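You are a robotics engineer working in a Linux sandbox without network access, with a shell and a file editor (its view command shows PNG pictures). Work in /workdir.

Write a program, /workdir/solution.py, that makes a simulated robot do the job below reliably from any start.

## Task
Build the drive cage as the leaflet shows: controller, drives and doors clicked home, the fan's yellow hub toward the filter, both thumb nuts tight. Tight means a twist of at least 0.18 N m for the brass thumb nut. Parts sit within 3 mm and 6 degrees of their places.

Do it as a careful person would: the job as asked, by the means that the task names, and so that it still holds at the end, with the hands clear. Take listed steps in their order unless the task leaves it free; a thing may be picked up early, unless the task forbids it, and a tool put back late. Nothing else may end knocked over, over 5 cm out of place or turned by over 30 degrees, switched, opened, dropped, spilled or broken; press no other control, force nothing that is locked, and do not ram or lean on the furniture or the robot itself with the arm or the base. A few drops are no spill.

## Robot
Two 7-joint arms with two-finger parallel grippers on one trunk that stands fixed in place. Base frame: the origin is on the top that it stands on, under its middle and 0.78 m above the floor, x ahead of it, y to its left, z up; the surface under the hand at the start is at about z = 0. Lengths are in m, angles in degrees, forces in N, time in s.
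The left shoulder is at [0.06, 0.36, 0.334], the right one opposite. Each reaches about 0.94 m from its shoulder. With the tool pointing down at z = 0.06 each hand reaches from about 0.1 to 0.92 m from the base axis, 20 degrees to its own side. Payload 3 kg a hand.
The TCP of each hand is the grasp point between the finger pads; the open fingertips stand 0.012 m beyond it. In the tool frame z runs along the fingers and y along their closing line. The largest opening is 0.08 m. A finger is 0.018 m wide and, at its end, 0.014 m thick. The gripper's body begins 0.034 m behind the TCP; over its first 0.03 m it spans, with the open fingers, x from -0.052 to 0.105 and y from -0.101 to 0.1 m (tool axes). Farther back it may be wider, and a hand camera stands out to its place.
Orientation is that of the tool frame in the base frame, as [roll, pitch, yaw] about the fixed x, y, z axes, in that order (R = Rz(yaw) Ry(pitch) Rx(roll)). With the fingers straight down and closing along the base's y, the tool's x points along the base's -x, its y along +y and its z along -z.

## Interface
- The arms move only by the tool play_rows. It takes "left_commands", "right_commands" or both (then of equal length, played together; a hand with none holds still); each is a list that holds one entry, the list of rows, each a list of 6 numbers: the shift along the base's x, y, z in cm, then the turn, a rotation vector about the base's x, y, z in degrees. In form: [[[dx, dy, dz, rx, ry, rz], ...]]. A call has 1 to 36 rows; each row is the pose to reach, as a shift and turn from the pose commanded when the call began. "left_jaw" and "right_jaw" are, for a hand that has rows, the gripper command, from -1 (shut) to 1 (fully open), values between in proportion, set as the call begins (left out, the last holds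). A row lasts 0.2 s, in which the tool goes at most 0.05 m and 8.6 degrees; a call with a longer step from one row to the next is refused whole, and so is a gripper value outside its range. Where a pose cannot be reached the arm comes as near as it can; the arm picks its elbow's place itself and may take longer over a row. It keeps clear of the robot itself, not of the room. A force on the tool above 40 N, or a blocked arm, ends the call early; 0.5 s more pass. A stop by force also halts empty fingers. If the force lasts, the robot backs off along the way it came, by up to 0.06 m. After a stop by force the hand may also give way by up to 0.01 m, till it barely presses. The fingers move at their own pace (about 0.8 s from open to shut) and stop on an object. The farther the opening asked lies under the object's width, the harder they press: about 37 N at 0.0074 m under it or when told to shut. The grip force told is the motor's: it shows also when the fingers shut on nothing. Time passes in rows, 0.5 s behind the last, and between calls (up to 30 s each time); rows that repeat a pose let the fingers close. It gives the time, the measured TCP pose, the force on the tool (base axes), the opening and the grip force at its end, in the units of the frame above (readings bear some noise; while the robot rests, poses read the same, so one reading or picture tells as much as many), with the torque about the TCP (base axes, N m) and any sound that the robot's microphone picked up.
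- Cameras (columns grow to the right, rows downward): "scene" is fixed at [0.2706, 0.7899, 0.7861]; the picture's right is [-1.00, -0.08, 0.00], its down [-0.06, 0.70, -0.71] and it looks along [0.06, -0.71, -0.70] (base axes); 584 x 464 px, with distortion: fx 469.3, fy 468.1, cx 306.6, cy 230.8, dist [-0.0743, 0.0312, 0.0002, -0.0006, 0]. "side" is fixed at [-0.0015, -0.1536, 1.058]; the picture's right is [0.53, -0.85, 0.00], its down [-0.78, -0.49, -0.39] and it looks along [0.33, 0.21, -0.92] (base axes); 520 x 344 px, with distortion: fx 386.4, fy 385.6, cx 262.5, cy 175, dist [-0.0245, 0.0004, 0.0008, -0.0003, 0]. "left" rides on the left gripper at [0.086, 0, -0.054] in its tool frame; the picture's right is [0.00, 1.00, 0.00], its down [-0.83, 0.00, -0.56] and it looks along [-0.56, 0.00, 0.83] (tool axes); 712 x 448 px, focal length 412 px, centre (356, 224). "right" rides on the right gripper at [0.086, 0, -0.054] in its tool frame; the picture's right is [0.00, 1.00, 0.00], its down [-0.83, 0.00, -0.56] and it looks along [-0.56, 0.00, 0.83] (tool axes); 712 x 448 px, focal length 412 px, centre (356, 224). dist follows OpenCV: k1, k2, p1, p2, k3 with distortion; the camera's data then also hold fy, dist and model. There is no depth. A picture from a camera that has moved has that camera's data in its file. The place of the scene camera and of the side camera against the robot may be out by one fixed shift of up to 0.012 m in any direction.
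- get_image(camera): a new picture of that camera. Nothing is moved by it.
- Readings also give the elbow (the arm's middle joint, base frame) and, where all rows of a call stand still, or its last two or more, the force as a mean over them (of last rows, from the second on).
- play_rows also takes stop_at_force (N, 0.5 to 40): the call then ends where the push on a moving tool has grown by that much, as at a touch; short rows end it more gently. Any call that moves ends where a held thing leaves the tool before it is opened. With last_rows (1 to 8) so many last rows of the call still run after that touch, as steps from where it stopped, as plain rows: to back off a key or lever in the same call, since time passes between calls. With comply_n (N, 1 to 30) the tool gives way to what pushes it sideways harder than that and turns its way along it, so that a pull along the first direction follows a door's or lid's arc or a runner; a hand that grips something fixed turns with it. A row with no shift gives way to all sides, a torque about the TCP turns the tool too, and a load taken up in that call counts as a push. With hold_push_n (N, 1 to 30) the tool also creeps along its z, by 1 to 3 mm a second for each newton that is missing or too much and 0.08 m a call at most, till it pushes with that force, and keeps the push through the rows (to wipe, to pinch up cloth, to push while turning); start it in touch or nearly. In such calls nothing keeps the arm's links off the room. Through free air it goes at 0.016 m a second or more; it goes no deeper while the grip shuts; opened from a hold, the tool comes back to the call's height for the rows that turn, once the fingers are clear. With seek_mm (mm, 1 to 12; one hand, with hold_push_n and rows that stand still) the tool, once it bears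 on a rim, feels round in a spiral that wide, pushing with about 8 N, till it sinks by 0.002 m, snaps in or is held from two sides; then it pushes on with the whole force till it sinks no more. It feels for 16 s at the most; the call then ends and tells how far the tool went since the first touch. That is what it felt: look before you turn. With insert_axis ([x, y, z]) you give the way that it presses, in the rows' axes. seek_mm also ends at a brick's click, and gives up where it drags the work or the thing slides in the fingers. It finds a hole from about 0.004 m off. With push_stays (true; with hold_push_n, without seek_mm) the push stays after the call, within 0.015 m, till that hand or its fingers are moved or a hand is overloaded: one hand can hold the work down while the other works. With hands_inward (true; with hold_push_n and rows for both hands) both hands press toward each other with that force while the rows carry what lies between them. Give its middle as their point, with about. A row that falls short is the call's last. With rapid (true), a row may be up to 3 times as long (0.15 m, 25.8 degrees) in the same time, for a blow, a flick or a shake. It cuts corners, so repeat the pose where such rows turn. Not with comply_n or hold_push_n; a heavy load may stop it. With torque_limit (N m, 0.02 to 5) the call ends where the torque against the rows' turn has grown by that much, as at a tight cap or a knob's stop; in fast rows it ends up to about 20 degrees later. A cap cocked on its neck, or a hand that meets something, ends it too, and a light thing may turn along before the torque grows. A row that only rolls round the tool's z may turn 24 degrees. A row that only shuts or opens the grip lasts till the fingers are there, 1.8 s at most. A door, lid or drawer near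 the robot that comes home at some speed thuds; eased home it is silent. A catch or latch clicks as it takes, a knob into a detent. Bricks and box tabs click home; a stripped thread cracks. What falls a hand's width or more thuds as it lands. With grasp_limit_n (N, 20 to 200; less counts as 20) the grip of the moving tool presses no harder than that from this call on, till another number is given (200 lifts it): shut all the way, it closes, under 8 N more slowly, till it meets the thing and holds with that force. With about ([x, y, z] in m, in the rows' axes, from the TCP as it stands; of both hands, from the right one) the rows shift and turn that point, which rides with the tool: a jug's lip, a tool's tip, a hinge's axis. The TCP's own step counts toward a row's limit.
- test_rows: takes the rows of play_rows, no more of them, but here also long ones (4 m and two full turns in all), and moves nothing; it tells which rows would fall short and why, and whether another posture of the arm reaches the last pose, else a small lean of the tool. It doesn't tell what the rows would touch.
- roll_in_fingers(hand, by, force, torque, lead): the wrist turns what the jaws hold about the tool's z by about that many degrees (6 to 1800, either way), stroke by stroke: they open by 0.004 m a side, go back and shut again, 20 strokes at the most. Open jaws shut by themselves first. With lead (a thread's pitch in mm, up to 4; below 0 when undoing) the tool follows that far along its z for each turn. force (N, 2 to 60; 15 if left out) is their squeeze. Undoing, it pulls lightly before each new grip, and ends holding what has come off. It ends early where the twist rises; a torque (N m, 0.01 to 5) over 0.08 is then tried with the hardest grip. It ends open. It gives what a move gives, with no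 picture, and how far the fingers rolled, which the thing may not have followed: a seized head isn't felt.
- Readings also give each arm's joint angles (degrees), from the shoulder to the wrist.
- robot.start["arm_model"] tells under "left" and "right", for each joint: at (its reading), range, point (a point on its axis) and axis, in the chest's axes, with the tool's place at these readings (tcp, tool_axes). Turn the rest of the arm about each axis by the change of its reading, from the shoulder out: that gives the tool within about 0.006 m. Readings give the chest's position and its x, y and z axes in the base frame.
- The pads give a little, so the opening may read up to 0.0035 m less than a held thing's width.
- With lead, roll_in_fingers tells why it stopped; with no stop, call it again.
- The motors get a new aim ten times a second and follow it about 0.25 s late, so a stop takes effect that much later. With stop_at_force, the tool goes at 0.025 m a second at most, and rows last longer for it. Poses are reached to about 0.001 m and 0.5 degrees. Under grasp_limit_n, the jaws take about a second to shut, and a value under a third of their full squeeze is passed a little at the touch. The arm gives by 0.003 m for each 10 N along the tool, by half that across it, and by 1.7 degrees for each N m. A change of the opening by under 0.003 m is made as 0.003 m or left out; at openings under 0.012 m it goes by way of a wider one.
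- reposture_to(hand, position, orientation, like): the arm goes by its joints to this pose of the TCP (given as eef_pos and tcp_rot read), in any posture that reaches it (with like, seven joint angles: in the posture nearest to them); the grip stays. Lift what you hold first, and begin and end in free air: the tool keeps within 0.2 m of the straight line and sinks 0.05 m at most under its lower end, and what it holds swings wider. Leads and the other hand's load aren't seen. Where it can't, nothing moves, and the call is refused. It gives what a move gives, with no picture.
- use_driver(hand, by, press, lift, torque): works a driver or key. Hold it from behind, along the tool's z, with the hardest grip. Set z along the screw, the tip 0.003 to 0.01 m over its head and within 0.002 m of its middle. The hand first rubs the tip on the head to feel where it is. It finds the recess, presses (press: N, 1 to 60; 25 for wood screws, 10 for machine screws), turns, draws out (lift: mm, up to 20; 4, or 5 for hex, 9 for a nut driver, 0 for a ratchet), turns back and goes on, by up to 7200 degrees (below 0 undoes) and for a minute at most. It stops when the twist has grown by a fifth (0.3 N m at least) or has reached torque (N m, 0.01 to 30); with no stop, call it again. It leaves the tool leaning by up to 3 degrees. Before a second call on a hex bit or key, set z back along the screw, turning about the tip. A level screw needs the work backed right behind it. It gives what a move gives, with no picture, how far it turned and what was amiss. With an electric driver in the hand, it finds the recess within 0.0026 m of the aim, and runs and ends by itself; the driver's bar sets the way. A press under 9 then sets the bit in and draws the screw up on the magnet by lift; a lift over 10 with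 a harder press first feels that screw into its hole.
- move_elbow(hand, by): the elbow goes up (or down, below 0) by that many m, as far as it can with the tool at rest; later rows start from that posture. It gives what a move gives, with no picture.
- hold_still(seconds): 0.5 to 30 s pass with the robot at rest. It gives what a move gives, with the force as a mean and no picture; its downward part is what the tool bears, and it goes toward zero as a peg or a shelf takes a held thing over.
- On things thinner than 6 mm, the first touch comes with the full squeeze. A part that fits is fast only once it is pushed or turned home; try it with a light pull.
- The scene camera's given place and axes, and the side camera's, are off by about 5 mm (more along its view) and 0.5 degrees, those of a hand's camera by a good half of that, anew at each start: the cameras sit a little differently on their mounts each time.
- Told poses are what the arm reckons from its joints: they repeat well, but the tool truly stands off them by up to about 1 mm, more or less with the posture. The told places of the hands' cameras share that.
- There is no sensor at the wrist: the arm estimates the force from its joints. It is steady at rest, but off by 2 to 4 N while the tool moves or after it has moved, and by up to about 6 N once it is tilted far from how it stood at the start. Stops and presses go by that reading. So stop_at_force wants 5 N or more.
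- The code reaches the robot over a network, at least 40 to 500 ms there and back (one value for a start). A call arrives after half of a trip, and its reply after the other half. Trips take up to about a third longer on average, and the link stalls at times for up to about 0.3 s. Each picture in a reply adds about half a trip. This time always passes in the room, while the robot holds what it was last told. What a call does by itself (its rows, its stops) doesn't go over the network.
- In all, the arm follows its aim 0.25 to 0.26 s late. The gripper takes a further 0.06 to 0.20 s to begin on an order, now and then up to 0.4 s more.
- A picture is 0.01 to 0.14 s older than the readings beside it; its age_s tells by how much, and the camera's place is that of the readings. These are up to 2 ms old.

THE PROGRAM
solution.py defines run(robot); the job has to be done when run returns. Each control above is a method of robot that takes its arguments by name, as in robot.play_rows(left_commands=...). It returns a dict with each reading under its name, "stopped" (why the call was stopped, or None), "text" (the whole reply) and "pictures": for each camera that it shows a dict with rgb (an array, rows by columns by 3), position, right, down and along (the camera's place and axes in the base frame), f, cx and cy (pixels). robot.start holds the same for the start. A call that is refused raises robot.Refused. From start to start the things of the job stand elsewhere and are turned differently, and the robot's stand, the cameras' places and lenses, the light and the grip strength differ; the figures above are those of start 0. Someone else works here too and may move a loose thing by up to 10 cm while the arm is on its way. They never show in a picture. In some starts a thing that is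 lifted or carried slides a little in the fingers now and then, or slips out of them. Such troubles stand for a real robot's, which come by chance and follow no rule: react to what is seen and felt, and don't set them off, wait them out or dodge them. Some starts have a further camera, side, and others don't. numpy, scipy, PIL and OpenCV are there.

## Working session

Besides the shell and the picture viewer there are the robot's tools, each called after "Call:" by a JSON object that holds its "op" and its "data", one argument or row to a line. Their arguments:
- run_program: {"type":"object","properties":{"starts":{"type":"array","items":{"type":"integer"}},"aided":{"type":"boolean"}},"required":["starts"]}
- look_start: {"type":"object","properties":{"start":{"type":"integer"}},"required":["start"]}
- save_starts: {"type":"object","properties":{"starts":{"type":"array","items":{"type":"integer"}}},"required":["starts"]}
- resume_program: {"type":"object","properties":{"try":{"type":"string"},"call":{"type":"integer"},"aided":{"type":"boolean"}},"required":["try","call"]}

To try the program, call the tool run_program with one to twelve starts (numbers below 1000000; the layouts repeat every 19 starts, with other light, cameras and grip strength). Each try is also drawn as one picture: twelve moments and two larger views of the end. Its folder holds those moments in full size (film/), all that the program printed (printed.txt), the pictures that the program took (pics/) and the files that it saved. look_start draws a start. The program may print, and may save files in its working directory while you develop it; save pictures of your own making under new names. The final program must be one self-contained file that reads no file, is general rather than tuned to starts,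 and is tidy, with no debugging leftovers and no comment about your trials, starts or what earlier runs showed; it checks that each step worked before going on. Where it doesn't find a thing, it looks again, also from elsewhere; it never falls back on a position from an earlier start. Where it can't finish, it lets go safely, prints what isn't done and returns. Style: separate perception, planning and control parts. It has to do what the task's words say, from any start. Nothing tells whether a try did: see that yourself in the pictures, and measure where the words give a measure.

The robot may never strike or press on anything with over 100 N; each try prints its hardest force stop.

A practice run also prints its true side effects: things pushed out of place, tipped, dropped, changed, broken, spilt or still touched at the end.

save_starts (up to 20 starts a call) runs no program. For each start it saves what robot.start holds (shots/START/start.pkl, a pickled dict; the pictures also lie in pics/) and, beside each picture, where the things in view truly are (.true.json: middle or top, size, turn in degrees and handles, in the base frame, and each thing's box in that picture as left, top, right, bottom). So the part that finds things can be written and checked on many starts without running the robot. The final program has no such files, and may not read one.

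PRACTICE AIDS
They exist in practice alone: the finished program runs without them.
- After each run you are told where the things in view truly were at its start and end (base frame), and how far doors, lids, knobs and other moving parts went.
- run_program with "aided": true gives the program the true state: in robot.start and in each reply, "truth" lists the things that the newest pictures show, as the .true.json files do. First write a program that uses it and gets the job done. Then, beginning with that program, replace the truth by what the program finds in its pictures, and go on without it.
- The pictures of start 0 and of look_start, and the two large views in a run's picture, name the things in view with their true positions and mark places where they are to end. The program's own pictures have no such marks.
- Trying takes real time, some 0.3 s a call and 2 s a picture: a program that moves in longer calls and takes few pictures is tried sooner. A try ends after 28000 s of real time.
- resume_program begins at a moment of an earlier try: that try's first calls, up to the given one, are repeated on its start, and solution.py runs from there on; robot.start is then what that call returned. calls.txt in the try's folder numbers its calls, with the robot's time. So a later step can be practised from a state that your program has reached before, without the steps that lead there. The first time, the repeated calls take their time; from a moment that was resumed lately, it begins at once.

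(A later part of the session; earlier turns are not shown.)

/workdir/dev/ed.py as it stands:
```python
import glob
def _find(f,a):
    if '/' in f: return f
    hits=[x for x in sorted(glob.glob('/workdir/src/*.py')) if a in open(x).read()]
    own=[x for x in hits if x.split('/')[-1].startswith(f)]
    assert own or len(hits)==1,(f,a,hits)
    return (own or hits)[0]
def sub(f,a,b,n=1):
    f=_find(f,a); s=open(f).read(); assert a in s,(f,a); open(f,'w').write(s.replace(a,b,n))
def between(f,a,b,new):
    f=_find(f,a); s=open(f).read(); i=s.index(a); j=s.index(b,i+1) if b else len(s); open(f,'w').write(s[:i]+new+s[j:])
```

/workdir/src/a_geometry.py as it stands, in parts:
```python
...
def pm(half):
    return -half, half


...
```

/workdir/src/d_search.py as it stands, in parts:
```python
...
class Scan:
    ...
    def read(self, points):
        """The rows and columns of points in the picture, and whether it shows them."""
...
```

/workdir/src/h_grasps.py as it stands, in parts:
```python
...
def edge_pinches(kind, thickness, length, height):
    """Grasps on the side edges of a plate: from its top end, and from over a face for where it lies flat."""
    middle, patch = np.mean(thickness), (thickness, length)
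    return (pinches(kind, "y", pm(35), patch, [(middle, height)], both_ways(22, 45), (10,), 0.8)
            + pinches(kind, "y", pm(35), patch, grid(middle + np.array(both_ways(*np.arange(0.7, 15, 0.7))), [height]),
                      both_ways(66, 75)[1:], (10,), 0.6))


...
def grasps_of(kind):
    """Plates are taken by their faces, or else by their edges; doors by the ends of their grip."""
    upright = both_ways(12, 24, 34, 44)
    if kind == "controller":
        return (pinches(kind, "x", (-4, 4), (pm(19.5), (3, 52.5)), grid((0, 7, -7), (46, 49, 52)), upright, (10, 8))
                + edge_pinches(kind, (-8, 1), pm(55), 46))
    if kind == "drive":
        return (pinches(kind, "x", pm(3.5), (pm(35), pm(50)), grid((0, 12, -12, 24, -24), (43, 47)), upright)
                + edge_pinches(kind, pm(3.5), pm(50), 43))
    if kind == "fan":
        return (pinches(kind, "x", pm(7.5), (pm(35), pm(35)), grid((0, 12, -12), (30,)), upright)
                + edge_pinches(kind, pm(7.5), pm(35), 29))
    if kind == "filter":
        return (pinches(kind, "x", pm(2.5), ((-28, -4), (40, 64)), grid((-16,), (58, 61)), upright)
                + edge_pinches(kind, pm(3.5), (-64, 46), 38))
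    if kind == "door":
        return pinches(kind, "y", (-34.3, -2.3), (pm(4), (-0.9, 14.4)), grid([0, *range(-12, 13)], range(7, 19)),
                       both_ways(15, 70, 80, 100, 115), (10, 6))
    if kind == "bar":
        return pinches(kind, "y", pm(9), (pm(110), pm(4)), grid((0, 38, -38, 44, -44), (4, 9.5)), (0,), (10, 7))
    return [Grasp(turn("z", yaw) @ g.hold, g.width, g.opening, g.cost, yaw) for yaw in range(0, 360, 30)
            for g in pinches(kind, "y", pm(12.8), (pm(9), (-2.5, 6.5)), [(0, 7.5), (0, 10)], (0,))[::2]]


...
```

```bash
cd /workdir; cat dev/par.sh; cat dev/build.py; cat dev/debug.py; cat dev/lg.sh; cat dev/rs.sh
```

```text
#!/bin/bash
# par.sh case...: the harness on two cores
export OMP_NUM_THREADS=1
printf '%s\n' "$@" | xargs -P 2 -n 1 timeout ${TO:-500} python3 /workdir/dev/sim.py
import glob,sys,re
# usage: build.py [final] [extra files appended]
s=''.join(open(f).read() for f in sorted(glob.glob('/workdir/src/*.py')))
if 'final' in sys.argv: s=''.join(l for l in s.splitlines(True) if not l.rstrip().endswith('#D'))
else: s+=''.join('\n\n'+open(f).read() for f in ['/workdir/dev/debug.py']+sys.argv[1:])
compile(s,'solution.py','exec'); open('/workdir/solution.py','w').write(s); print(len(s.splitlines()),'lines')
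import pickle, time, os, glob, traceback
import warnings; warnings.filterwarnings("ignore", message="Gimbal")
np.set_printoptions(precision=2, suppress=True, linewidth=170)
DEV = dict(t=0.0, truth=[], log=open('log.txt', 'w'), rec=open('record.pkl', 'wb'), n=0, t0=time.time())
TRUE_NAMES = {'controller': 'controller board', 'drive': 'slim drive', 'fan': 'cage fan', 'filter': 'dust filter', 'door': 'bay door', 'bar': 'lock bar', 'nut': 'brass thumb nut'}
def fmt(v):
    if isinstance(v, np.ndarray) and v.shape == (4, 4):
        return "<%s|%s>" % (" ".join("%.1f" % x for x in v[:3, 3] * 1e3), " ".join("%.1f" % x for x in Rotation.from_matrix(v[:3, :3]).as_euler('xyz', degrees=True)))
    return "%.2f" % v if isinstance(v, (float, np.floating)) else str(v)
def log(*a):
    print("[%.0f %.0f]" % (DEV['t'], time.time() - DEV['t0']), *map(fmt, a), file=DEV['log'], flush=True)
def dev_state():
    j = DEV['job']; th = j.scene.things
    def g(x): return None if x is None else dict(x.__dict__)
    return dict(t=DEV['t'], things=[(t.kind, t.pose, t.merit, None if t.place is None else j.places.index(t.place), {k: v for k, v in t.__dict__.items() if isinstance(v, (bool, int, float)) and k != 'merit'}) for t in th],
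                extent=j.scene.extent, clutter=j.scene.clutter, surveyed=j.scene.surveyed, mounts=j.vision.mounts, greys=j.vision.greys, done=j.done, clicks=j.motion.clicks,
                job={k: v for k, v in j.__dict__.items() if isinstance(v, (bool, int, float, dict)) }, lost=[(t.kind, t.pose) for t in j.scene.lost],
                arms=[dict(aim=a.aim, tool=a.tool, q=a.q, gap=a.gap, mount=a.mount, load=th.index(a.load) if a.load in th else None, grasp=g(a.grasp)) for a in j.arms])
def dev_restore(j, s, readings=False):
    j.scene.things = []
    for kind, pose, merit, place, more in s['things']:
        t = Thing(kind, pose, merit); t.place = None if place is None else j.places[place]; t.__dict__.update(more); j.scene.things.append(t)
    j.scene.extent, j.scene.surveyed, j.vision.mounts, j.vision.greys, j.done, j.motion.clicks = s['extent'], s['surveyed'], s['mounts'], s['greys'], s['done'], s['clicks']
    j.scene.clutter = s.get('clutter', np.zeros((0, 3))); j.__dict__.update(s['job']); j.scene.lost = [Thing(*t) for t in s.get('lost', [])]
    for a, d in zip(j.arms, s['arms']):
        a.aim, a.mount = d['aim'], d['mount']
        if readings: a.tool, a.q, a.gap = d['tool'], d['q'], d['gap']
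        if d['load'] is not None:
            a.load = j.scene.things[d['load']]; a.grasp = Grasp(None, 0, 0); a.grasp.__dict__.update(d['grasp'])
def dev_records(folder):
    out = []
    with open(folder + '/record.pkl', 'rb') as f:
        while True:
            try: out.append(pickle.load(f))
            except (EOFError, pickle.UnpicklingError): return out
def log_before():
    pickle.dump(('state', dev_state()), DEV['rec']); DEV['rec'].flush()
def log_reply(control, reply):
    DEV['t'] = reply['t']; DEV['reply'] = reply
    head = reply['text'][:reply['text'].index('t: ')].strip()
    extra = {k: v for k, v in reply.items() if k not in DEV['keys'] and k != 'truth' and 'joints allow' not in k and 'mean force' not in k and 'stopped in' not in k and 'stops so far' not in k and 'stopped (' not in k}
    if head or extra or reply['stopped']:
        log('   !', control, (head or reply['stopped'] or '').replace("; the commanded pose now lies on the row's line, as far along as the tool got", ' (line)').replace('the force on the tool changed by as much as was asked', 'FORCE'), extra or '', *[a.force for a in DEV['job'].arms])
def log_picture(reply, picture):
    data = reply['pictures'][picture.hand]; DEV['truth'] = reply.get('truth', []); DEV['n'] += 1
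    small = {k: v for k, v in data.items() if k != 'rgb'}; small['png'] = cv2.imencode('.png', np.asarray(data['rgb'], np.uint8))[1]
    picture.n = DEV['n']; log('    pic', DEV['n'], picture.hand)
    pickle.dump(('picture', DEV['n'], small, picture.hand, picture.tool, picture.gap, picture.robot, DEV['truth'], dev_state()), DEV['rec']); DEV['rec'].flush()
    DEV.setdefault('seen', []).append(DEV['truth'])
def nearest_truth(thing, truth):
    c = [t for t in truth if t['name'] == TRUE_NAMES.get(thing.kind)]
    if not c: return ''
    t = min(c, key=lambda t: np.linalg.norm(np.array(t['centre']) - thing.pose[:3, 3]))
    return "err %s yaw %s tilt %s" % (np.round((thing.pose[:3, 3] - t['centre']) * 1e3, 1), t['yaw'], t['tilt'])
def log_truth(thing):
    if DEV['truth']: log('      truth', thing.kind, nearest_truth(thing, DEV['truth']))

def log_scene(s):
    truth = [t for ts in DEV.get('seen', []) for t in ts]
    for t in s.scene.things: log('   ', t.kind, t.merit, t.pose, nearest_truth(t, truth))
def log_begin(job, robot):
    DEV['job'] = job; DEV['keys'] = set(robot.start) | {'arm_model'}; DEV['t'] = robot.start['t']
    if robot.start['t'] > 0.01:
        states = [r[1] for r in dev_records('/workdir/runs/' + open('/workdir/dev/resume.txt').read().strip()) if r[0] == 'state']
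        s = min(states, key=lambda s: abs(s['t'] - robot.start['t'])); log('resumed at', s['t'], robot.start['t'])
        dev_restore(job, s)
real_run = run
def run(robot):
    if robot.start['t'] > 0.01:
        first = pickle.load(open('/workdir/runs/' + open('/workdir/dev/resume.txt').read().strip() + '/start.pkl', 'rb'))
        robot.start['arm_model'] = first['arm_model']; robot.start['pictures'] = first['pictures']
    pickle.dump({k: v for k, v in robot.start.items()}, open('start.pkl', 'wb'))
    try: real_run(robot)
    except SystemExit: log_before()
    except Exception: log(traceback.format_exc()); print(traceback.format_exc()[-900:])
    print('real time %.0f s, robot %.0f s, %d pictures' % (time.time() - DEV['t0'], DEV['t'], DEV['n']))
#!/bin/bash
# lg.sh RUN [from-time] [to-time]: condensed log
grep -v -E "    pic| swing|anchor" /workdir/runs/$1*/log.txt | awk -v a=${2:-0} -v b=${3:-99999} '{t=substr($1,2)+0; if($1 !~ /^\[/ || (t>=a && t<=b)) print}' | cut -c1-${W:-170}
#!/bin/bash
# rs.sh RUN TIME: prepare a resume; prints the calls near that time
d=$(basename /workdir/runs/$1*); echo $d > /workdir/dev/resume.txt; python3 /workdir/dev/build.py $3; echo $d; awk -v t=$2 '$2>t-3 && $2<t+3' /workdir/runs/$d/calls.txt
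```

```bash
cd /workdir; cat src/j_motion.py; cat src/e_view.py
```

```text
# ======================================================================================
# Control
# ======================================================================================

EMPTY_GAP = 0.0004  # shut fingers with nothing between them read less than this
NUT_TWIST, NUT_LEAD = 0.3, 1.0  # N m and mm


class Trouble(Exception):
    """A step didn't go as planned."""


class NoWay(Trouble):
    """An arm finds no route, or can't follow a straight line."""


def nearest_rotation(matrix):
    left, _, right = np.linalg.svd(np.asarray(matrix, float))
    return left @ right


def camera_axes(data):
    return nearest_rotation(np.c_[data["right"], data["down"], data["along"]])


class Arm:
    """The state of one arm. `aim` is the commanded pose and `tool` the measured one."""

    def __init__(self, hand, start):
        self.hand, self.load, self.grasp, self.opening = hand, None, None, 0.08
        chest = frame(start["chest position"], nearest_rotation(np.transpose(start["chest axes"])))
        self.linkage = Linkage(start["arm_model"][hand], chest)
        self.body = ArmBody(self.linkage)
        self.side = np.sign(self.linkage.shoulder[1])
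        self.read(start)
        self.aim = self.tool
        self.mount = inverse(self.tool) @ frame(start["pictures"][hand]["position"], camera_axes(start["pictures"][hand]))

    def read(self, reply):
        def value(name):
            return np.array(reply[f"{self.hand}_{name}"], float)

        self.q, self.gap, self.force = value("joint angles"), float(value("finger_gap")), value("force")
        self.tool = frame(value("eef_pos"), Rotation.from_euler("xyz", value("tcp_rot"), degrees=True).as_matrix())
        if self.load:
            self.load.pose = self.tool @ inverse(self.grasp.hold)

    def take(self, thing, grasp):
        """Notes that the fingers hold a thing where it now is."""
        thing.doubts *= thing is self.load
        self.load, self.grasp = thing, copy.copy(grasp)
        self.grasp.hold = inverse(thing.pose) @ self.tool

    def gear(self):
        """The hand and what it holds, in the tool frame."""
        held = HULLS[self.load.kind].at(inverse(self.grasp.hold)) if self.load else NO_BOXES
        return hand_boxes(self.gap) + held

    def boxes(self):
        return self.body.boxes(self.q) + self.gear().at(self.tool)

    def holds_well(self):
        return self.grasp.fits(self.gap)


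class Motion:
    """Moves the arms and takes their pictures."""

    def __init__(self, robot, arms, planner):
        self.robot, self.arms, self.planner = robot, arms, planner
        self.clicks = 0

    def call(self, control, **arguments):
        log_before()  #D
        reply = getattr(self.robot, control)(**arguments)
        for arm in self.arms:
            arm.read(reply)
        self.clicks += any(sound in str(reply.get("heard")) for sound in ("snap", "click"))
        log_reply(control, reply)  #D
        return reply

    def snap(self, arm):
        reply = self.robot.get_image(camera=arm.hand)
        data = reply["pictures"][arm.hand]
        other = self.planner.partner(arm)
        tool = frame(arm.tool[:3, 3], camera_axes(data) @ arm.mount[:3, :3].T)
        fingers = fingers_shape(arm.gap)
        around = MAST + arm.body.base + other.body.base + arm.body.boxes(arm.q, slice(3)) + other.boxes()
        picture = Picture(data, arm.hand, tool, arm.gap,
                          [(fingers, tool), (fingers_shape(other.gap), other.tool), (PALM_SHAPE, other.tool)],
                          [carry(tool, solid.corners) for solid in fingers.solids] + list(around.corners()))
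        log_picture(reply, picture)  #D
        return picture

    def move(self, arm, *goals, step=0.04, guard=None, opening=None):
        """Moves in straight lines through the goals. With `guard` it stops where the force has grown by so many
        newtons, and returns whether it got there."""
        poses = trace(arm.aim, *goals, step=step, turn_step=min(8.0, 400 * step))
        while poses:
            start, batch, poses = arm.aim, poses[:35], poses[35:]
            rows = [np.r_[(p[:3, 3] - start[:3, 3]) * 100, np.degrees(rotation_vector(p[:3, :3] @ start[:3, :3].T))].tolist()
                    for p in batch + batch[-1:]]
            arguments = {f"{arm.hand}_commands": [rows]}
            if guard:
                arguments["stop_at_force"] = guard
            if opening is not None:
                arguments[f"{arm.hand}_jaw"], arm.opening = float(np.clip(opening / 0.04 - 1, -1, 1)), opening
            reply = self.call("play_rows", **arguments)
            stopped, arm.aim = reply["stopped"], batch[-1]
            if stopped:
                self.stopped_on(arm, trace(start, *batch, step=0.2 * MM), stopped)
                if guard and "the force on the tool" in stopped:
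                    return False
                raise Trouble(f"the {arm.hand} arm was stopped: {stopped}")
            distance, angle = gap_between(arm.aim, arm.tool)
            if "out of reach" in reply["text"] and (distance > 0.002 or angle > 1.5):
                arm.aim = arm.tool
                raise NoWay(f"the {arm.hand} arm fell short")
        return True

    @staticmethod
    def stopped_on(arm, line, why):
        """After a stop the commanded pose is the measured one, or the nearest to it on the line."""
        nearest = min(line, key=lambda pose: np.linalg.norm(pose[:3, 3] - arm.tool[:3, 3]))
        arm.aim = nearest if "row's line" in why else arm.tool

    def set_fingers(self, arm, opening):
        if abs(opening - arm.gap) > MM:
            self.move(arm, arm.aim, opening=opening)

    def screw(self, arm, degrees):
        """Turns a nut between the fingers clockwise, following its thread. Returns whether the twist rose."""
        reply = self.call("roll_in_fingers", hand=arm.hand, by=float(degrees), force=15, torque=NUT_TWIST, lead=NUT_LEAD)
        self.note_roll(arm)
        log(" roll", reply["text"][:reply["text"].index("t: ")], reply["stopped"], arm.tool)  #D
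        return "rose to the torque" in reply["text"]

    def wrench(self, arm, torque):
        """Grips a nut hard and turns it slowly by a few degrees. Returns whether the twist reached a torque."""
        spare = arm.linkage.range[6, 1] - arm.q[6]
        self.move(arm, arm.aim @ turn("z", min(0.0, spare - 45)), opening=NUT_OPENING)
        self.move(arm, arm.aim, opening=0.0)
        rows = [[0, 0, 0, 0, 0, -angle] for angle in range(1, 17)]
        gripped, reply = arm.gap > 0.015, self.call("play_rows", torque_limit=torque, **{f"{arm.hand}_commands": [rows]})
        self.note_roll(arm)
        self.move(arm, arm.aim, opening=NUT_OPENING)
        return gripped and "the torque grew" in str(reply["stopped"])

    @staticmethod
    def note_roll(arm):
        arm.aim = frame(arm.tool[:3, 3], (arm.aim @ turn("z", heading(inverse(arm.aim) @ arm.tool)))[:3, :3])
        arm.opening = arm.gap

    def swing(self, arm, posture, pose):
        """Goes by the joints to a pose. Returns False if the robot refuses."""
        try:
            reply = self.call("reposture_to", hand=arm.hand, position=pose[:3, 3].tolist(), like=posture.tolist(),
                              orientation=Rotation.from_matrix(pose[:3, :3]).as_euler("xyz", degrees=True).tolist())
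        except self.robot.Refused:
            log("refused", arm.hand, arm.q, posture, traceback.format_exc().splitlines()[-1][-260:])  #D
            return False
        log(" swing", arm.hand, np.abs(arm.q - posture).max())  #D
        distance, angle = gap_between(pose, arm.tool)
        arm.aim = pose
        if reply["stopped"] or distance > 0.004 or angle > 2.5:
            arm.aim = arm.tool
            raise Trouble(f"the {arm.hand} arm didn't get there: {reply['stopped']}")
        return True

    def swing_partly(self, arm, posture):
        """Goes as much of the way to a posture as the robot agrees to. Returns False if that is none."""
        return any(self.swing(arm, q, arm.linkage.state(q)[0][0])
                   for q in (arm.q + share * (posture - arm.q) for share in (0.5, 0.25)) if np.abs(q - arm.q).max() > 6)

    def reach(self, way, may_disturb=True):
        """Brings an arm to the start of a way. The other arm stands aside where it is too near."""
        arm, planner = way.arm, self.planner
        partner, room, banned, refused = planner.partner(arm), planner.room([arm.load]), [], False
        needed = planner.whole_sweep(arm, way.postures, way.gear)
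        for _ in range(14):
            around = room if may_disturb else room + partner.boxes().grown(8)
            near = planner.shortcut(way, around)
            route = [] if near is not None else planner.route(arm, way.postures[0], arm.gear(), around, banned)
            if route is None:
                break
            postures = near if near is not None else np.vstack(
                [planner.swing(arm, a, b) for a, b in zip([arm.q] + route, route)])
            if may_disturb and not self.stand_aside(partner, needed + planner.whole_sweep(arm, postures, arm.gear())):
                may_disturb = False
                if not (self.stand_aside(partner, needed) or self.park(arm) and self.stand_aside(partner, needed)):
                    break
            elif near is not None:
                self.move(arm, way.poses[0])
                return
            elif self.swing(arm, route[0], way.poses[0] if len(route) == 1 else arm.linkage.state(route[0])[0][0]):
                if len(route) == 1:
                    return
                banned = []
            elif may_disturb and not refused:
                refused = True
                self.park(partner, (needed + planner.whole_sweep(arm, postures, arm.gear())).grown(80))
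            elif not self.swing_partly(arm, route[0]):
                banned.append(route[0])
        raise NoWay(f"there is no free way for the {arm.hand} arm")

    def reach_any(self, ways, may_disturb=True):
        """Goes to the first of a few ways that there is a route to; returns it, or None."""
        for way in itertools.islice(ways, 4):
            try:
                self.reach(way, may_disturb)
                return way
            except NoWay:
                pass
        return None

    def park(self, arm, avoid=NO_BOXES):
        """Takes an arm to a waiting posture outside some room. Returns False if it can't."""
        ways = self.planner.parkings(arm, avoid + self.planner.partner(arm).boxes().grown(12))
        return self.reach_any(ways, may_disturb=False) is not None

    def stand_aside(self, arm, needed):
        """Gets an arm out of the room that the other one needs, by a wide margin if that is possible."""
        return (needed.clears(arm.boxes(), 0.025) or self.park(arm, needed.grown(35))
                or needed.clears(arm.boxes(), 0.7 * ARMS_MARGIN) or self.park(arm, needed.grown(ARMS_MARGIN / MM)))

    def rise(self, arm):
        """Takes a hand up into free air by the first of some straight ways that is clear."""
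        room = self.planner.room([arm.load])
        for back in (0.0, 0.04, 0.1):
            away = arm.aim @ shift(z=-back)
            poses = [away, raised(away, arm.gear())]
            hands = hand_boxes(arm.gap).at(trace(arm.aim, *poses))
            if hands.clearance(room) > min(0.0, hand_boxes(arm.gap).at(arm.aim).clearance(room)) - MM:
                break
        else:
            poses = [raised(arm.aim, arm.gear())]
        try:
            self.move(arm, *poses, step=0.02)
        except NoWay:
            self.park(arm)


class Vision:
    """Keeps the scene up to date from pictures."""

    def __init__(self, scene):
        self.scene = scene
        self.mounts, self.told, self.greys, self.fingers = {}, {}, {}, {}

    def sight(self, picture, without=()):
        bodies = [(thing.shape, thing.pose) for thing in self.scene.things if thing not in without]
        return Sight(picture, picture.tool @ self.mounts[picture.hand], bodies + picture.hands)

    def scans(self, pictures, without=()):
        scans = [Scan(self.sight(picture, without), self.scene.extent) for picture in pictures]
        for thing in self.scene.things:
            if thing not in without:
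                self.explain(scans, thing)
        return scans

    @staticmethod
    def explain(scans, thing):
        if not thing.kind.endswith("rest"):
            for scan in scans:
                scan.explain(thing.shape, thing.pose)

    def learn_camera(self, hand, told, pictures):
        """Takes a camera's colour cast from raw pictures of the table, and its place on the hand from the fingers,
        which alone stay sharp in the mean of the pictures."""
        self.greys[hand] = np.median([table_colour(picture.rgb) for picture in pictures], axis=0)
        for picture in pictures:
            picture.balance(self.greys[hand])
        self.told[hand], self.fingers[hand] = told, copy.copy(pictures[0])
        self.fingers[hand].rgb = np.mean([picture.rgb for picture in pictures], axis=0)
        self.mounts[hand] = fit_mount(told, told, self.fingers[hand], radii=(26, 18, 10, 6, 3, 2))[0]

    def calibrate(self, pictures):
        """Refines the cameras' places and the cage's from pictures of the cage from different sides."""
        cage, poses = self.scene.cage, []
        for hand in self.mounts:
            sights = [self.sight(picture, [cage]) for picture in pictures if picture.hand == hand]
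            self.mounts[hand], pose = fit_mount(self.mounts[hand], self.told[hand], self.fingers[hand], sights, cage.pose,
                                                (6, 4, 3, 2, 2))
            log("mount", hand, inverse(self.told[hand]) @ self.mounts[hand], "cage", pose)  #D
            poses.append(pose)
        cage.pose = blend(*poses, [0.5])[0]

    def discover(self, scans, kind, count, region=None):
        """Adds up to `count` things of a kind to the scene; returns them."""
        found = []
        while len(found) < count:
            matches = find(kind, scans, region or self.scene.extent, self.scene.solid_room(), count - len(found))
            for merit, pose in matches:
                if merit > 0.7 * matches[0][0]:
                    found.append(Thing(kind, pose, merit))
                    if rivals_of(found[-1]):
                        self.faces_right_way(found[-1], [scan.sight.picture for scan in scans])
                    self.scene.things.append(found[-1])
                    self.explain(scans, found[-1])
                    for scan in scans:
                        scan.sight.others.append((found[-1].shape, found[-1].pose))
            if not matches:
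                break
        return found

    def polish(self, thing, pictures):
        """Fits a thing again once its neighbours are known; its merit becomes how well the pictures bear it out."""
        fit = settle(thing.kind, thing.pose, [self.sight(picture, [thing]) for picture in pictures], (4, 2, 2))
        thing.pose, thing.merit = fit.pose, fit.support * min(1.0, fit.count / (0.4 * len(thing.shape.points)))

    def find_rests(self, pictures):
        """Adds the rests that the parts stand on."""
        for kind, (name, (x, y)) in RESTS.items():
            if self.of_use(kind) and not self.scene.of_kind(name):
                pose, sights = self.scene.of_kind(kind)[0].pose, [self.sight(picture) for picture in pictures]
                fit = max((refine(name, shift(*pose[:2, 3]) @ turn("z", heading(pose) + flip) @ shift(x * MM, y * MM), sights)
                           for flip in (0, 180)), key=lambda f: f.support)
                if fit.support > 0.4:
                    self.scene.things.append(Thing(name, fit.pose, fit.support))

    def of_use(self, kind):
        return any(thing.place is None for thing in self.scene.of_kind(kind))

    def track(self, thing, pictures):
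        """Fits a loose thing anew in close pictures. Returns whether it is still there."""
        sights = [self.sight(picture, [thing]) for picture in pictures]
        fit = settle(thing.kind, thing.pose, sights, (8, 4, 3, 2))
        for dx, dy, yaw in ((0, 0, 0), (4, 0, 0), (-4, 0, 0), (0, 4, 0), (0, -4, 0), (0, 0, 8), (0, 0, -8)):
            if fit.support < 0.7:
                other = settle(thing.kind, shift(dx * MM, dy * MM) @ swivelled(thing.pose, yaw), sights, (14, 8, 4, 3, 2))
                fit = other if other.support > fit.support + 0.08 else fit
        log("track", thing.kind, fit.support, fit.count, inverse(thing.pose) @ fit.pose)  #D
        distance, angle = gap_between(thing.pose, fit.pose)
        gone = len(fit.outlines[-1].ids) > 20 and Fit(fit.pose, fit.outlines[-1:]).support < 0.2
        if gone or fit.support < (0.42 if distance < 4 * MM and angle < 5 else 0.55) or fit.count < 25:
            return False
        thing.pose, thing.merit = fit.pose, fit.support
        return True

    def strays(self, pictures, without=()):
        return [Strays(self.sight(picture, without), self.scene.extent) for picture in pictures]

    def find_fallen(self, kind, pictures, guess, known=None):
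        """A part that lies anyhow near a guessed pose in close pictures, or None. It may be the `known` one."""
        scans = self.strays(pictures, [known])
        fit = locate(kind, scans, guess, self.scene.solid_room([known]))
        log("fallen", kind, guess, fit and (fit.support, fit.count, fit.merit), fit and fit.pose)  #D
        if fit is None or fit.support < 0.6 or fit.count < 50:
            return None
        exact = settle(kind, fit.pose, [scan.sight for scan in scans], (4, 2, 2))
        return Thing(kind, (exact if exact.support > fit.support - 0.07 else fit).pose, fit.support)

    def faces_right_way(self, thing, pictures, surely=True):
        """Settles which way round a plate is: by a clear lead, or else by any. Returns False where the pictures don't
        tell."""
        sights = [self.sight(picture, [thing]) for picture in pictures]
        lead, factor = (25, 2.5) if surely else (10, 1.2)
        for _ in range(3):
            votes = [(*colour_evidence(thing.shape, thing.pose, rival, sights), rival) for rival in rivals_of(thing)]
            log("facing", thing.kind, [vote[:2] for vote in votes])  #D
            better = [(contra - pro, rival) for pro, contra, rival in votes if contra > lead + factor * pro]
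            if not better:
                return all(pro > lead + factor * contra for pro, contra, _ in votes)
            thing.pose = settle(thing.kind, max(better, key=lambda option: option[0])[1], sights, (4, 2, 2)).pose
        return False

    def anchored(self, picture, without=()):
        """A sight whose camera pose is corrected by where the cage shows in it."""
        cage = self.scene.cage
        fit = fit_pose(CAGE, cage.pose, [self.sight(picture, [cage])], (0.6, 0.6, 0.6, 0.12, 0.12, 0.12), (4, 2))
        sight = self.sight(picture, without)
        if fit.count > 40:
            sight.camera = cage.pose @ inverse(fit.pose) @ sight.camera
        log(" anchor", picture.hand, fit.support, fit.count, inverse(cage.pose) @ fit.pose)  #D
        return sight

    def rise_in_place(self, thing, pictures):
        """How far over its seat the pictures show a part in its place; None if they don't show it there."""
        sights, best = [self.anchored(picture, [thing]) for picture in pictures], None
        for rise in np.arange(0, thing.place.entry + 0.004, 0.006):
            fit = fit_pose(thing.shape, shift(z=rise) @ thing.pose, sights, (1, 1, 4, 1, 1.5, 1), (8, 4, 2))
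            if fit.count > 40 and fit.support > (best.support + 0.03 if best else 0.62):
                best = fit
                if fit.support > 0.8:
                    break
        log(" check", best and (best.support, best.count), best and inverse(thing.pose) @ best.pose)  #D
        return best and best.pose[2, 3] - thing.pose[2, 3]

    @staticmethod
    def held_pose(thing, tool, sights, anew):
        """The fit of a held part. With `anew` it may have slid between the pads, or turned far about them."""
        axes = tool[:3, :3]
        fit = fit_pose(thing.shape, thing.pose, sights, (1, 0.5, 1, 0.5, 1.2, 0.5), (4, 2, 2), axes)
        pivot = tool @ shift(*np.clip(pinched(thing.kind, inverse(tool) @ thing.pose), -0.008, 0.008))
        guesses = [(0, 0, 0, 10), (0, 0, -4, 6), (0, 0, 4, 6), *itertools.product((0, -8, 8), (0, 8, 16), (0, -12, 12), [20]),
                   *[(0, dz, side * angle, 16) for angle in range(24, 91, 13) for side in (-1, 1) for dz in (0, 4)]]
        for rank, (dx, dz, angle, radius) in enumerate(guesses if anew else []):
            if fit.support > (0.9 if rank < 3 else 0.7):
                break
            guess = pivot @ shift(dx * MM, 0, dz * MM) @ turn("y", angle) @ inverse(pivot) @ thing.pose
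            other = fit_pose(thing.shape, guess, sights, (5, 0.7, 5, 0.8, 8, 0.8), (radius, radius // 2, 3, 2), axes)
            if other.support > fit.support + 0.04 and other.count > 0.5 * fit.count:
                fit = other
        return fit
```

```bash
cd /workdir; python3 dev/build.py; time dev/par.sh 3 9 2>&1 | tail -20 | cut -c1-200; cat dev/t_plan.py
```

```text
2989 lines
9:0 OK | cpu 58 robot 1112 calls 449 pics 154 picks 21 drops 0 {}
      COLLISION rows right hand nut -5.97 <262.1 179.8 160.1|180.0 -0.0 -135.0>
      COLLISION rows right hand nut -3.44 <262.1 -20.2 160.2|-180.0 0.0 -135.0>
3:0 OK | cpu 76 robot 1065 calls 439 pics 153 picks 21 drops 0 {}
      COLLISION rows right hand nut -3.44 <311.8 79.8 160.3|180.0 -0.0 -135.0>
# t_plan.py RUN:time:kind ...   next_pick in a recorded state
exec(open('/workdir/dev/lib.py').read())
import signal, collections
class Late(Exception): pass
def late(*a): raise Late()
signal.signal(signal.SIGALRM,late)
for arg in sys.argv[1:]:
    run,t,kind=arg.split(':'); j=job_at(run,t=float(t)); _R.clear(); P=j.planner
    place=next(p for p in j.places[j.done:] if p.kind==kind and not j.scene.occupant(p)); loose=[t for t in j.scene.of_kind(kind) if t.place is None]
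    print(arg,*[fmt(t.pose)+' opts %d rough %d;'%(len(P.grasp_options(t,j.arms)),len(P.grasp_options(t,j.arms,rough_grasps(t)))) for t in loose])
    n=collections.Counter()
    for name in ('solve','picking','setting_down','effort_from','placing'):
        def wrap(f,name):
            def g(*a,**k):
                r=f(*a,**k); n[name]+=1; n[name+'+']+=bool(r is not None and r is not np.inf); return r
            return g
        setattr(P,name,wrap(getattr(P,name),name))
    t0=time.time(); signal.alarm(int(os.environ.get('TO',40)))
    try:
        plan=P.next_pick(loose,place,None); signal.alarm(0)
        r=plan and '%s %s %s cost %.1f'%(plan[2].arm.hand,plan[1].family,fmt(plan[0].pose@plan[1].hold),plan[2].cost)
        if not plan: w=P.dragging(loose[0]); r='DRAG %s %s -> %s'%(w.arm.hand,fmt(w.poses[1]),fmt(w.poses[2])) if w else 'no drag'
    except Late: r='LATE'
    print('   ->',r,'%.0f s'%(time.time()-t0),' '.join('%s %d/%d'%(k,n[k+'+'],n[k]) for k in n if k[-1]!='+'))
real	1m17.578s
user	2m13.652s
sys	0m2.595s
```

```bash
cd /workdir; cat src/b_shapes.py; cat src/e_scene.py
```

```text
# --- The shapes. The cage's x runs from the controller to the filter, its y to the studs' side and
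# --- its z up from the table. Each part has the cage's axes when it is in place.

COLOURS = {  # as an upward face looks where the table shows as TABLE_GREY
    "black": (42, 41, 42), "slate": (58, 58, 61), "green": (54, 138, 68), "red": (120, 38, 34),
    "yellow": (170, 145, 28), "white": (180, 175, 165), "blue": (42, 85, 154), "orange": (180, 86, 42),
    "brass": (140, 115, 48), "steel": (111, 116, 128), "silver": (150, 150, 152), "grey": (128, 128, 130),
    "tan": (100, 92, 75), "shade": (19, 24, 21), "finger": (200, 205, 210), "paper": (200, 188, 172),
}
TABLE_GREY = 102.0
RIM, POST_TOP, STUD_TOP = 128.0, 135.8, 156.0
STUDS = ((-100.0, 22.0), (100.0, 22.0))
BAYS = (-50.0, -26.0, -2.0, 22.0)
GUIDES = [(-76.0, 2.2, "red")] + [(x, 7.6, "green") for x in BAYS] + [(52.0, 15.6, "yellow"), (80.0, 5.6, "white")]


def cage_shape():
    solids = [box(pm(104), pm(38), (10, 18), "shade", plain=True), box(pm(124), pm(52), (0, 10), "tan", plain=True)]
    for s in (-1, 1):
        solids += [box(pm(106), (38 * s, 40 * s), (10, RIM - 1.7), "steel"),
                   box((104 * s, 106 * s), pm(38), (10, RIM - 1.7), "steel"),
                   prism([(35.4 * s, 122), (35.4 * s, 126), (37.4 * s, RIM), (40.1 * s, RIM), (40.1 * s, 126.5),
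                          (38 * s, 122)], 0, pm(94), "black"),
                   box(pm(94), (37.8 * s, 38 * s), (18, 122), "shade", plain=True)]
        for (x, width, colour), t in itertools.product(GUIDES, (-1, 1)):
            inner, outer = x + t * width / 2, x + t * (width / 2 + 3.2)
            solids.append(prism([(inner, 18), (inner, RIM - 2.4), (inner + 2.2 * t, RIM - 0.1), (outer, RIM - 1.1),
                                 (outer, 18)], 1, (30.8 * s, 35.6 * s), colour))
    for x, y in STUDS:
        solids += [box((x - 6.5, x + 6.5), (y - 9, y + 9), (105, POST_TOP), "steel", bevel=0.8),
                   disc((x, y), 3, 2, (POST_TOP, STUD_TOP), "silver", sides=8, plain=True)]
    return Shape(solids, spacing=2.5)


def fingers_shape(gap):
    """Both fingers in the tool frame at an opening."""
    solids = []
    for s in (-1, 1):
        face = gap / MM / 2
        solids += [box(pm(9.2), (s * (face + 2.5), s * (face + 9.1)), (-3, 8.9), "black"),
                   box(pm(9.2), (s * face, s * (face + 2.5)), (-3, 8.9), "black", plain=True),
                   box(pm(9.2), (s * face, s * (face + 9.1)), (-7, -3), "black", plain=True),
                   box(pm(9.2), (s * (face + 9.1), s * (face + 13.7)), (-7, 8.9), "finger", plain=True),
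                   prism([(s * (face + 7), -6.5), (s * (face + 14), -6.5), (s * (face + 26), -24),
                          (s * (face + 26), -36), (s * (face + 16), -36), (s * (face + 16), -22)],
                         0, pm(10.5), "finger", plain=True)]
    return Shape(solids, spacing=1.0)


def rest_shape(half_length, half_width, height, *holders):
    """A plate with holders, each given by its x and y ranges."""
    return Shape([box(pm(half_length), pm(half_width), (0, 8), "grey")]
                 + [box(xs, ys, (8, height), "grey", plain=True) for xs, ys in holders], spacing=4)


CAGE = cage_shape()
SHAPES = {
    "cage": CAGE,
    "leaflet": Shape([prism([(-93, 0), (-90, 0), (53, 265), (50, 265)], 0, pm(210), "paper")], spacing=10),
    "drive rest": rest_shape(98, 50, 28, *[((x - 7, x + 7), pm(39)) for x in (-78, -43, -12, 18, 48, 78)]),
    "fan rest": rest_shape(105, 50, 20, ((66, 88), pm(39)), *[((x - 6.5, x + 6.5), pm(39)) for x in (-79, -43, -7, 29)]),
    "bar rest": rest_shape(120, 40, 15, *[((x - 4, x + 4), (7, 33)) for x in pm(61)]),
    "controller": Shape([box((-4, -2.4), pm(35), pm(55), "red"),
                         box((-2.4, 4), pm(19.5), (3, 52.5), "slate", plain=True),
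                         box((-4.05, -2.35), pm(28), (-55.05, -49), "yellow")]
                        + [box((-2.5, -2.35), (y - 6, y + 6), (-25.5, -11.5), "slate") for y in (-16, 0, 16)]),
    "drive": Shape([box(pm(3.5), pm(35), (-44.7, 50), "slate", bevel=1.0),
                    box(pm(3.55), (-30, -14), (-30.3, 50.05), "green"),
                    box((3, 3.55), (-9, 31.5), (-23, 37.5), "silver")]
                   + [box(pm(3.5), ys, (-50, -44), "slate", bevel=1.0) for ys in ((-35, -30), (8, 35))]),
    "fan": Shape([prism(clipped(35, 35, 1.8), 0, pm(7.5), "slate", bevel=0.3),
                  disc((0, 0), 12.9, 0, (7, 7.55), "yellow")]),
    "filter": Shape([box(pm(2.5), pm(35), (-64, 45.5), "white", bevel=0.8),
                     box(pm(2.5), (-27.8, -4), (45.5, 64.2), "white", bevel=0.8),
                     box(pm(2.55), pm(28.8), (-5.7, 36.8), "slate"),
                     box(pm(2.55), pm(28.8), (-55, -12.8), "slate")]),
    "door": Shape([box(pm(11), pm(40), (-8.7, -0.9), "black", bevel=1.0),
                   box(pm(3.5), pm(34.7), (-14.5, -8.7), "black"),
                   box(pm(4), (-34.3, -2.3), (-0.9, 14.4), "blue", bevel=1.0)]),
    "bar": Shape([prism(clipped(110, 9, 1.2), 2, pm(4), "orange", bevel=0.3)]
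                 + [disc((x, 0), 3.4, 2, pm(4.02), "shade", sides=12) for x in pm(100)]),
    "nut": Shape([disc((0, 0), 12.8, 2, (-2.5, 6.5), "brass", sides=20),
                  disc((0, 0), 6, 2, (-6.5, -2.5), "brass", sides=12, plain=True),
                  disc((0, 0), 3.3, 2, (6, 6.52), "shade", sides=12)]),
}
RESTS = {"controller": ("drive rest", (42, 0)), "fan": ("fan rest", (-77, 0)), "bar": ("bar rest", (0, -20))}


class Place:
    """Where a part belongs in the cage's frame. It meets the cage at the height `mouth`, and may be let go
    up to `drop` above its place; `symmetries` are turns that leave it the same."""

    def __init__(self, kind, position, mouth, drop, clicks=False, symmetries=(np.eye(4),)):
        self.kind, self.pose, self.clicks, self.symmetries = kind, shift(*np.array(position) * MM), clicks, symmetries
        self.entry = mouth * MM - SHAPES[kind].corners[:, 2].min() - self.pose[2, 3]
        self.drop = drop * MM


def leaflet_places():
    """All places in the leaflet's order."""
    return ([Place("controller", (-72.8, 0, 75), RIM, 80, clicks=True)]
            + [Place("drive", (x, 0, 70), RIM, 80, clicks=True) for x in BAYS]
            + [Place("fan", (52, 0, 97), RIM, 40), Place("filter", (80, 0, 84), RIM, 80)]
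            + [Place("door", (x, 0, 136.7), RIM, 0, clicks=True) for x in BAYS]
            + [Place("bar", (0, STUDS[0][1], POST_TOP + 4), STUD_TOP, 9, symmetries=(np.eye(4), turn("z", 180)))]
            + [Place("nut", (x, y, POST_TOP + 14.5), STUD_TOP, 6, symmetries=[turn("z", a) for a in range(0, 360, 30)])
               for x, y in STUDS])


# --- What is known of the table.

def hull_boxes(kind):
    """The room that a thing takes up."""
    if kind == "cage":
        walls = [wall for s in (-1, 1) for wall in ((pm(106), (30.8 * s, 40.2 * s), (0, RIM)),
                                                    ((93 * s, 106 * s), pm(40), (0, RIM)))]
        return Boxes.spanning((pm(106), pm(40.2), (0, 100)), (pm(124), pm(52), (0, 13)), *walls, *[
            span for x, y in STUDS for span in (((x - 6.5, x + 6.5), (y - 9, y + 9), (RIM, POST_TOP)),
                                                ((x - 3, x + 3), (y - 3, y + 3), (RIM, STUD_TOP)))])
    if kind == "drive":
        return Boxes.spanning((pm(3.5), pm(35), pm(50)))
    if kind == "leaflet":
        return (Boxes.spanning((pm(212), (-30, 4), (0, 303))).at(shift(y=-0.093) @ turn("x", -28.4) @ turn("z", 180))
                + Boxes.spanning((pm(212), (-40, 100), (0, 90)), (pm(212), (20, 100), (90, 200))))
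    return Boxes.around(SHAPES[kind])


HULLS = {kind: hull_boxes(kind) for kind in SHAPES}
MAST = (Boxes.spanning((pm(52), pm(52), (-20, 52)), (pm(53), pm(38), (30, 90)), (pm(25), pm(25), (95, 900)), rounding=15)
        + Boxes.spanning(((-85, 77), pm(28), (78, 116)), rounding=8))


LEAST_MERIT = 0.16


class Thing:
    """Something on the table. `place` is set once it sits in the cage."""

    def __init__(self, kind, pose, merit=1.0):
        self.kind, self.shape, self.pose, self.merit, self.place = kind, SHAPES[kind], pose, merit, None
        self.facing_known = self.tight = self.set_down = self.hard_to_see = self.inspected = False
        self.tries, self.doubts = [], 0  # the grasps that failed on it, and the troubles since it was picked

    def boxes(self):
        return HULLS[self.kind].at(self.pose)


def refine(kind, pose, sights, radii=(6, 3, 2)):
    """Fits the pose of something that rests on the table."""
    if kind in ("cage", "leaflet") or kind.endswith("rest"):
        return fit_pose(SHAPES[kind], pose, sights, (15, 15, 0.3, 0.1, 0.1, 5), radii=(3 * radii[0], 2 * radii[0]) + radii
                        if kind != "cage" else radii)
    lean = 2.5 if kind in ("door", "nut") else 1
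    return fit_pose(SHAPES[kind], pose, sights, (6, 6, 3, lean, lean, 6), radii=radii)


def stances_near(kind, pose):
    """The poses close to a given one in which a part is exactly in a stance, on the table or on a rest."""
    for stance in STANCES[kind]:
        level = pose @ inverse(stance.pose)
        base = min(stance.bases, key=lambda height: abs(pose[2, 3] - stance.pose[2, 3] - height))
        if tilt_of(level) < (30 if kind == "door" else 15) and abs(pose[2, 3] - stance.pose[2, 3] - base) < 12 * MM:
            mark = carry(level, stance.mark) - carry(turn("z", heading(level)), stance.mark)
            yield stance.placed(*mark[:2], base, heading(level))


def stays(kind, pose):
    """Whether a part that is let go in a pose keeps it."""
    return any(gap_between(pose, exact)[1] < 3 for exact in stances_near(kind, pose))


def settle(kind, pose, sights, radii):
    """The best fit of a loose part near a pose. One that has it exactly in a stance is preferred."""
    def exact(near):
        return max((fit_pose(SHAPES[kind], start, sights, (5, 5, 0.1, 0.2, 0.2, 5), radii)
                    for start in stances_near(kind, near)), key=lambda fit: fit.support, default=None)

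    best, allowance = exact(pose), 0.1 if kind in ("door", "nut") else 0.2
    if best and best.support > 0.8:
        return best
    free = refine(kind, pose, sights, radii)
    best = max(filter(None, (best, exact(free.pose))), key=lambda fit: fit.support, default=None)
    return best if best and best.support > free.support - allowance else free


def table_extent(scans, middle, limits):
    """The x and y ranges of the table around a point of it: as far as the scans show its grey."""
    axes = [np.arange(low, high, 0.005) for low, high in limits]
    x, y = np.meshgrid(*axes, indexing="ij")
    grey, gold, known = np.zeros(x.shape), np.zeros(x.shape), np.zeros(x.shape, bool)
    for scan in scans:
        at, seen = scan.read(np.stack([x, y, np.zeros(x.shape)], -1))
        grey = np.maximum(grey, seen * scan.tint(at, TINTS.index("table")))
        gold, known = np.maximum(gold, seen * scan.tint(at, TINTS.index("gold"))), known | seen
    extent = []
    for axis, band in ((0, np.abs(y - middle[1]) < 0.4), (1, np.abs(x - middle[0]) < 0.25)):
        count = (known & band).sum(1 - axis)
        fence = (axis == 1) & ((gold * band).sum(1 - axis) > 0.18 * count)
        off = (count > 20) & (((grey * band).sum(1 - axis) < 0.35 * count) | fence)
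        edges, (low, high) = axes[axis][off], limits[axis]
        extent.append((edges[edges < middle[axis] - 0.2].max(initial=low) + 0.025,
                       edges[edges > middle[axis] + 0.2].min(initial=high) - 0.025))
    return extent


def clutter(scans, extent, known):
    """Points of the table that no scan shows bare, and that the room of the known things doesn't account for."""
    x, y = np.meshgrid(*[np.arange(low, high, 0.005) for low, high in extent], indexing="ij")
    points, bare = np.stack([x, y, np.zeros(x.shape)], -1), np.zeros(x.shape)
    for scan in scans:
        at, seen = scan.read(points)
        bare = np.maximum(bare, seen * scan.tint(at, TINTS.index("table")))
    points = points[::3, ::3][ndimage.binary_opening(bare < 0.3, np.ones((3, 3)))[::3, ::3]]
    return points[Boxes.dots(points).clearances(known) > 0.02]


def sights_of(point, scans):
    """The sights of the few nearest scans that show a point."""
    showing = [scan.sight for scan in scans if scan.sight.picture.shows(
        scan.sight.picture.project(carry(scan.to_camera, point)), -20)]
    return sorted(showing, key=lambda sight: np.linalg.norm(sight.camera[:3, 3] - point))[:6] or [scans[0].sight]


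def find(kind, scans, region, occupied, count=1):
    """The best matches for a kind of thing in a region, each as (merit, pose). None lies in `occupied` room."""
    base, shape, candidates = 0.0 if kind in ("cage", "leaflet") else 0.008, SHAPES[kind], []
    more = {"fan": 20, "filter": 8}.get(kind, 3)  # these have no telling colour
    for index, stance in enumerate(STANCES[kind]):
        usual = index == 0 or kind == "door"
        candidates += [(score * (1.0 if usual else 0.85), pose)
                       for score, pose in stance.search(scans, region, base, occupied, count + (more if usual else 1))
                       if HULLS[kind].at(pose).clearance(occupied) > -5 * MM]
    fitted, found = [], []
    for score, pose in sorted(candidates, key=lambda c: -c[0])[:4 + more + 5 * count]:
        sights = sights_of(carry(pose, shape.centre), scans)
        fit = refine(kind, pose, sights)
        if 0.3 < fit.support < 0.7 and shape.radius < 0.1:
            fit = max([fit] + [refine(kind, swivelled(pose, yaw), sights) for yaw in (-8, 8)], key=lambda f: f.support)
        fitted.append((score * fit.support * fit.count / (fit.count + 0.12 * len(shape.points)), fit.pose))
    for merit, pose in sorted(fitted, key=lambda c: -c[0]):
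        if len(found) < count and merit > LEAST_MERIT and HULLS[kind].at(pose).clearance(occupied) > -3 * MM:
            found.append((merit, pose))
            occupied = occupied + HULLS[kind].grown(6 if kind == "drive" else 0).at(pose)
    return found


def rivals_of(thing):
    """The poses in which a plate has much the same outline and look, but is the wrong way round."""
    lying, middle = int(tilt_of(thing.pose) > 45), shift(x=thing.shape.solids[0].centre[0])
    axes = {"controller": "z" + "xy" * lying, "drive": "y" * lying, "fan": "z"}.get(thing.kind, "")
    return [thing.pose @ middle @ turn(axis, 180) @ inverse(middle) for axis in axes]


def colour_evidence(shape, pose, rival, sights):
    """How many pixels speak for a pose by their hue, and how many for its rival."""
    def chroma(rgb):
        level = rgb.mean(1, keepdims=True)
        return (rgb - level) / (level + 8)

    votes = []
    for sight in sights:
        picture = sight.picture
        corners = picture.project(carry(inverse(sight.camera) @ pose, shape.corners))
        low, high = (np.clip(c, 0, picture.size).astype(int) for c in (corners.min(0), corners.max(0)))
        pixels = np.stack(np.meshgrid(np.arange(low[0], high[0], 2), np.arange(low[1], high[1], 2)), -1).reshape(-1, 2)
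        (_, body, _, ours), (_, rival_body, _, theirs) = (sight.render([(shape, p)] + sight.others, pixels)
                                                          for p in (pose, rival))
        rgb = picture.rgb[pixels[:, 1], pixels[:, 0]]
        ours, theirs, seen = chroma(ours), chroma(theirs), chroma(rgb)
        glare = (rgb.mean(1) > 120) & (np.linalg.norm(seen, axis=1) < 0.4)
        telling = (body == 0) & (rival_body == 0) & (np.linalg.norm(ours - theirs, axis=1) > 0.4) & ~glare
        votes += list(np.sum((seen - 0.4 * (ours + theirs)) * (ours - theirs), 1)[telling] > 0)
    return sum(votes), len(votes) - sum(votes)


class Scene:
    """The things on the table, as far as they have been seen."""

    def __init__(self):
        self.things, self.lost = [], []
        self.extent = ((-0.05, 0.85), (-0.72, 0.75))
        self.surveyed, self.clutter = False, np.zeros((0, 3))

    def of_kind(self, kind):
        return [thing for thing in self.things if thing.kind == kind]

    @property
    def cage(self):
        return self.of_kind("cage")[0]

    def parts(self):
        return [thing for thing in self.things if thing.kind not in ("cage", "leaflet") and not thing.kind.endswith("rest")]

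    def occupant(self, place):
        return next((thing for thing in self.things if thing.place is place), None)

    def lose(self, thing):
        self.things.remove(thing)
        self.lost.append(thing)

    def landing(self, thing):
        """Where a thing would be if it came straight down: on the cage, or just over the table."""
        on_cage = not Boxes.dots(np.r_[thing.pose[:2, 3], 0.05][None]).clears(self.cage.boxes())
        return shift(z=min(0.0, (RIM if on_cage else 12) * MM - thing.boxes().bottom())) @ thing.pose

    def solid_room(self, without=()):
        """The room that no other part can be in."""
        return sum((t.boxes() for t in self.things if t not in without and not t.kind.endswith("rest")), MAST.grown(-10))

    def boxes(self, without=()):
        """All that an arm must keep clear of. What lies beyond the table's edges is unknown, and so is the
        table itself before it has been surveyed."""
        (_, far), (right, left) = np.array(self.extent) / MM
        right = min(right - 150, -560) if self.surveyed else -560
        room = Boxes.spanning((pm(2000), pm(2000), (-200, -0.6 if self.surveyed else 170)),
                              (pm(2000), (right - 500, right), pm(2000)), (pm(2000), (left + 150, 2000), (0, 200)),
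                              ((far + 60, 2000), pm(2000), (0, 500)), ((-2000, -300), pm(2000), pm(2000)))
        if not self.of_kind("leaflet"):
            room = room + Boxes.spanning(((520, 1000), pm(2000), (0, 270)))
        return sum((thing.boxes() for thing in self.things if thing not in without), room + MAST)
```

```bash
cd /workdir; python3 - <<'E'
exec(open('dev/ed.py').read())
sub('h_','edge_pinches(kind, pm(3.5), (-64, 46), 38)','edge_pinches(kind, pm(4.5), (-64, 46), 38)')
E
python3 dev/build.py; OMP_NUM_THREADS=1 TO=100 python3 dev/t_plan.py 037_start14:1702:filter; W=190 dev/lg.sh 037_start18 560 625 | head -60
```

```text
2989 lines
037_start14:1702:filter <448.6 256.8 2.6|-87.8 89.8 1.0> opts 4 rough 0;
   -> DRAG left <448.6 256.9 17.4|180.0 0.0 -150.0> -> <440.8 301.2 17.4|180.0 0.0 -150.0> 11 s placing 0/324 solve 132/670 picking 4/8 effort_from 0/88 setting_down 0/4
[560 463] TROUBLE DROPPED
[560 463] === fill drive -26.00
[568 469] facing drive [(np.int64(367), np.int64(6))]
[568 469] found drive 0.57 <303.3 242.7 3.5|-0.6 89.7 -52.3>
[568 469] track drive 0.96 502 <-0.0 -0.0 0.0|0.0 0.3 0.0>
[568 469]       truth drive err [ 0.3  0.6 -0.5] yaw 156.0 tilt 90
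[575 471] facing drive [(np.int64(289), np.int64(11))]
[575 471] pick drive left <399.3 256.9 65.8|-0.1 -1.5 -53.1> hold <-6.0 0.0 43.0|180.0 0.0 180.0> 0.08
[582 473] track drive 0.91 52 <-2.3 0.3 -7.8|0.1 1.5 -0.2>
[582 473]       truth drive err [ 4.2 -5.3 -0. ] yaw -53.0 tilt 0
[585 476] track drive 0.60 65 <0.0 -0.0 -0.0|-0.0 0.0 -0.0>
[585 476]       truth drive err [ 4.2 -5.3 -0. ] yaw -53.0 tilt 0
[592 478]  grip 69.80 70.00 [ 0.2 -0.6  0.3]
[599 481]  observer <339.6 -115.9 326.0|179.8 20.6 -90.1>
[599 483]  held 0.71 426 <12.0 -0.0 8.1|0.2 -13.6 0.3>
[599 483]       truth drive err [-0.1  1.5  0. ] yaw -89.0 tilt 12
[604 487]  held 0.68 368 <0.4 0.1 -0.2|0.1 0.9 0.4>
[604 487]       truth drive err [0.7 1.4 0.4] yaw -90.0 tilt 1
[604 487]  miss 1.76 <0.7 -0.0 -0.3|0.0 0.8 0.6>
[607 488]    ! play_rows stopped in row 4 (left hand): FORCE (line)  [ 0.5 -0.4 -1.4] [-0.1 -0.6 -0.2]
[607 488]  lowered 109.90 36.00 0.00 [ 0.5 -0.4 -1.4]
[609 489]    ! play_rows stopped in row 3 (left hand): FORCE (line)  [ 0.2 -0.3 -1.3] [ 0.  -0.6 -0.1]
[609 489]  lowered 109.30 36.00 -1.00 [ 0.2 -0.3 -1.3]
[611 490]    ! play_rows stopped in row 3 (left hand): FORCE (line)  [ 0.3 -2.8 -1.9] [ 0.  -0.6  0. ]
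[611 490]  lowered 108.50 36.00 1.00 [ 0.3 -2.8 -1.9]
[614 491]    ! play_rows stopped in row 8 (left hand): FORCE (line)  [-0.3 -0.4  0.9] [ 0.  -0.4 -0.6]
[614 491]  lowered 84.42 36.00 0.00 [-0.3 -0.4  0.9]
[614 491] TROUBLE it caught on the way in
[614 491] === fill drive -26.00
[619 493]  observer <339.8 -115.5 326.0|179.8 20.6 -90.1>
[619 500]  held 0.66 390 <-0.2 -0.1 -0.0|0.2 0.0 0.0>
[619 500]       truth drive err [-0.3  1.6  0.7] yaw -90.0 tilt 1
```

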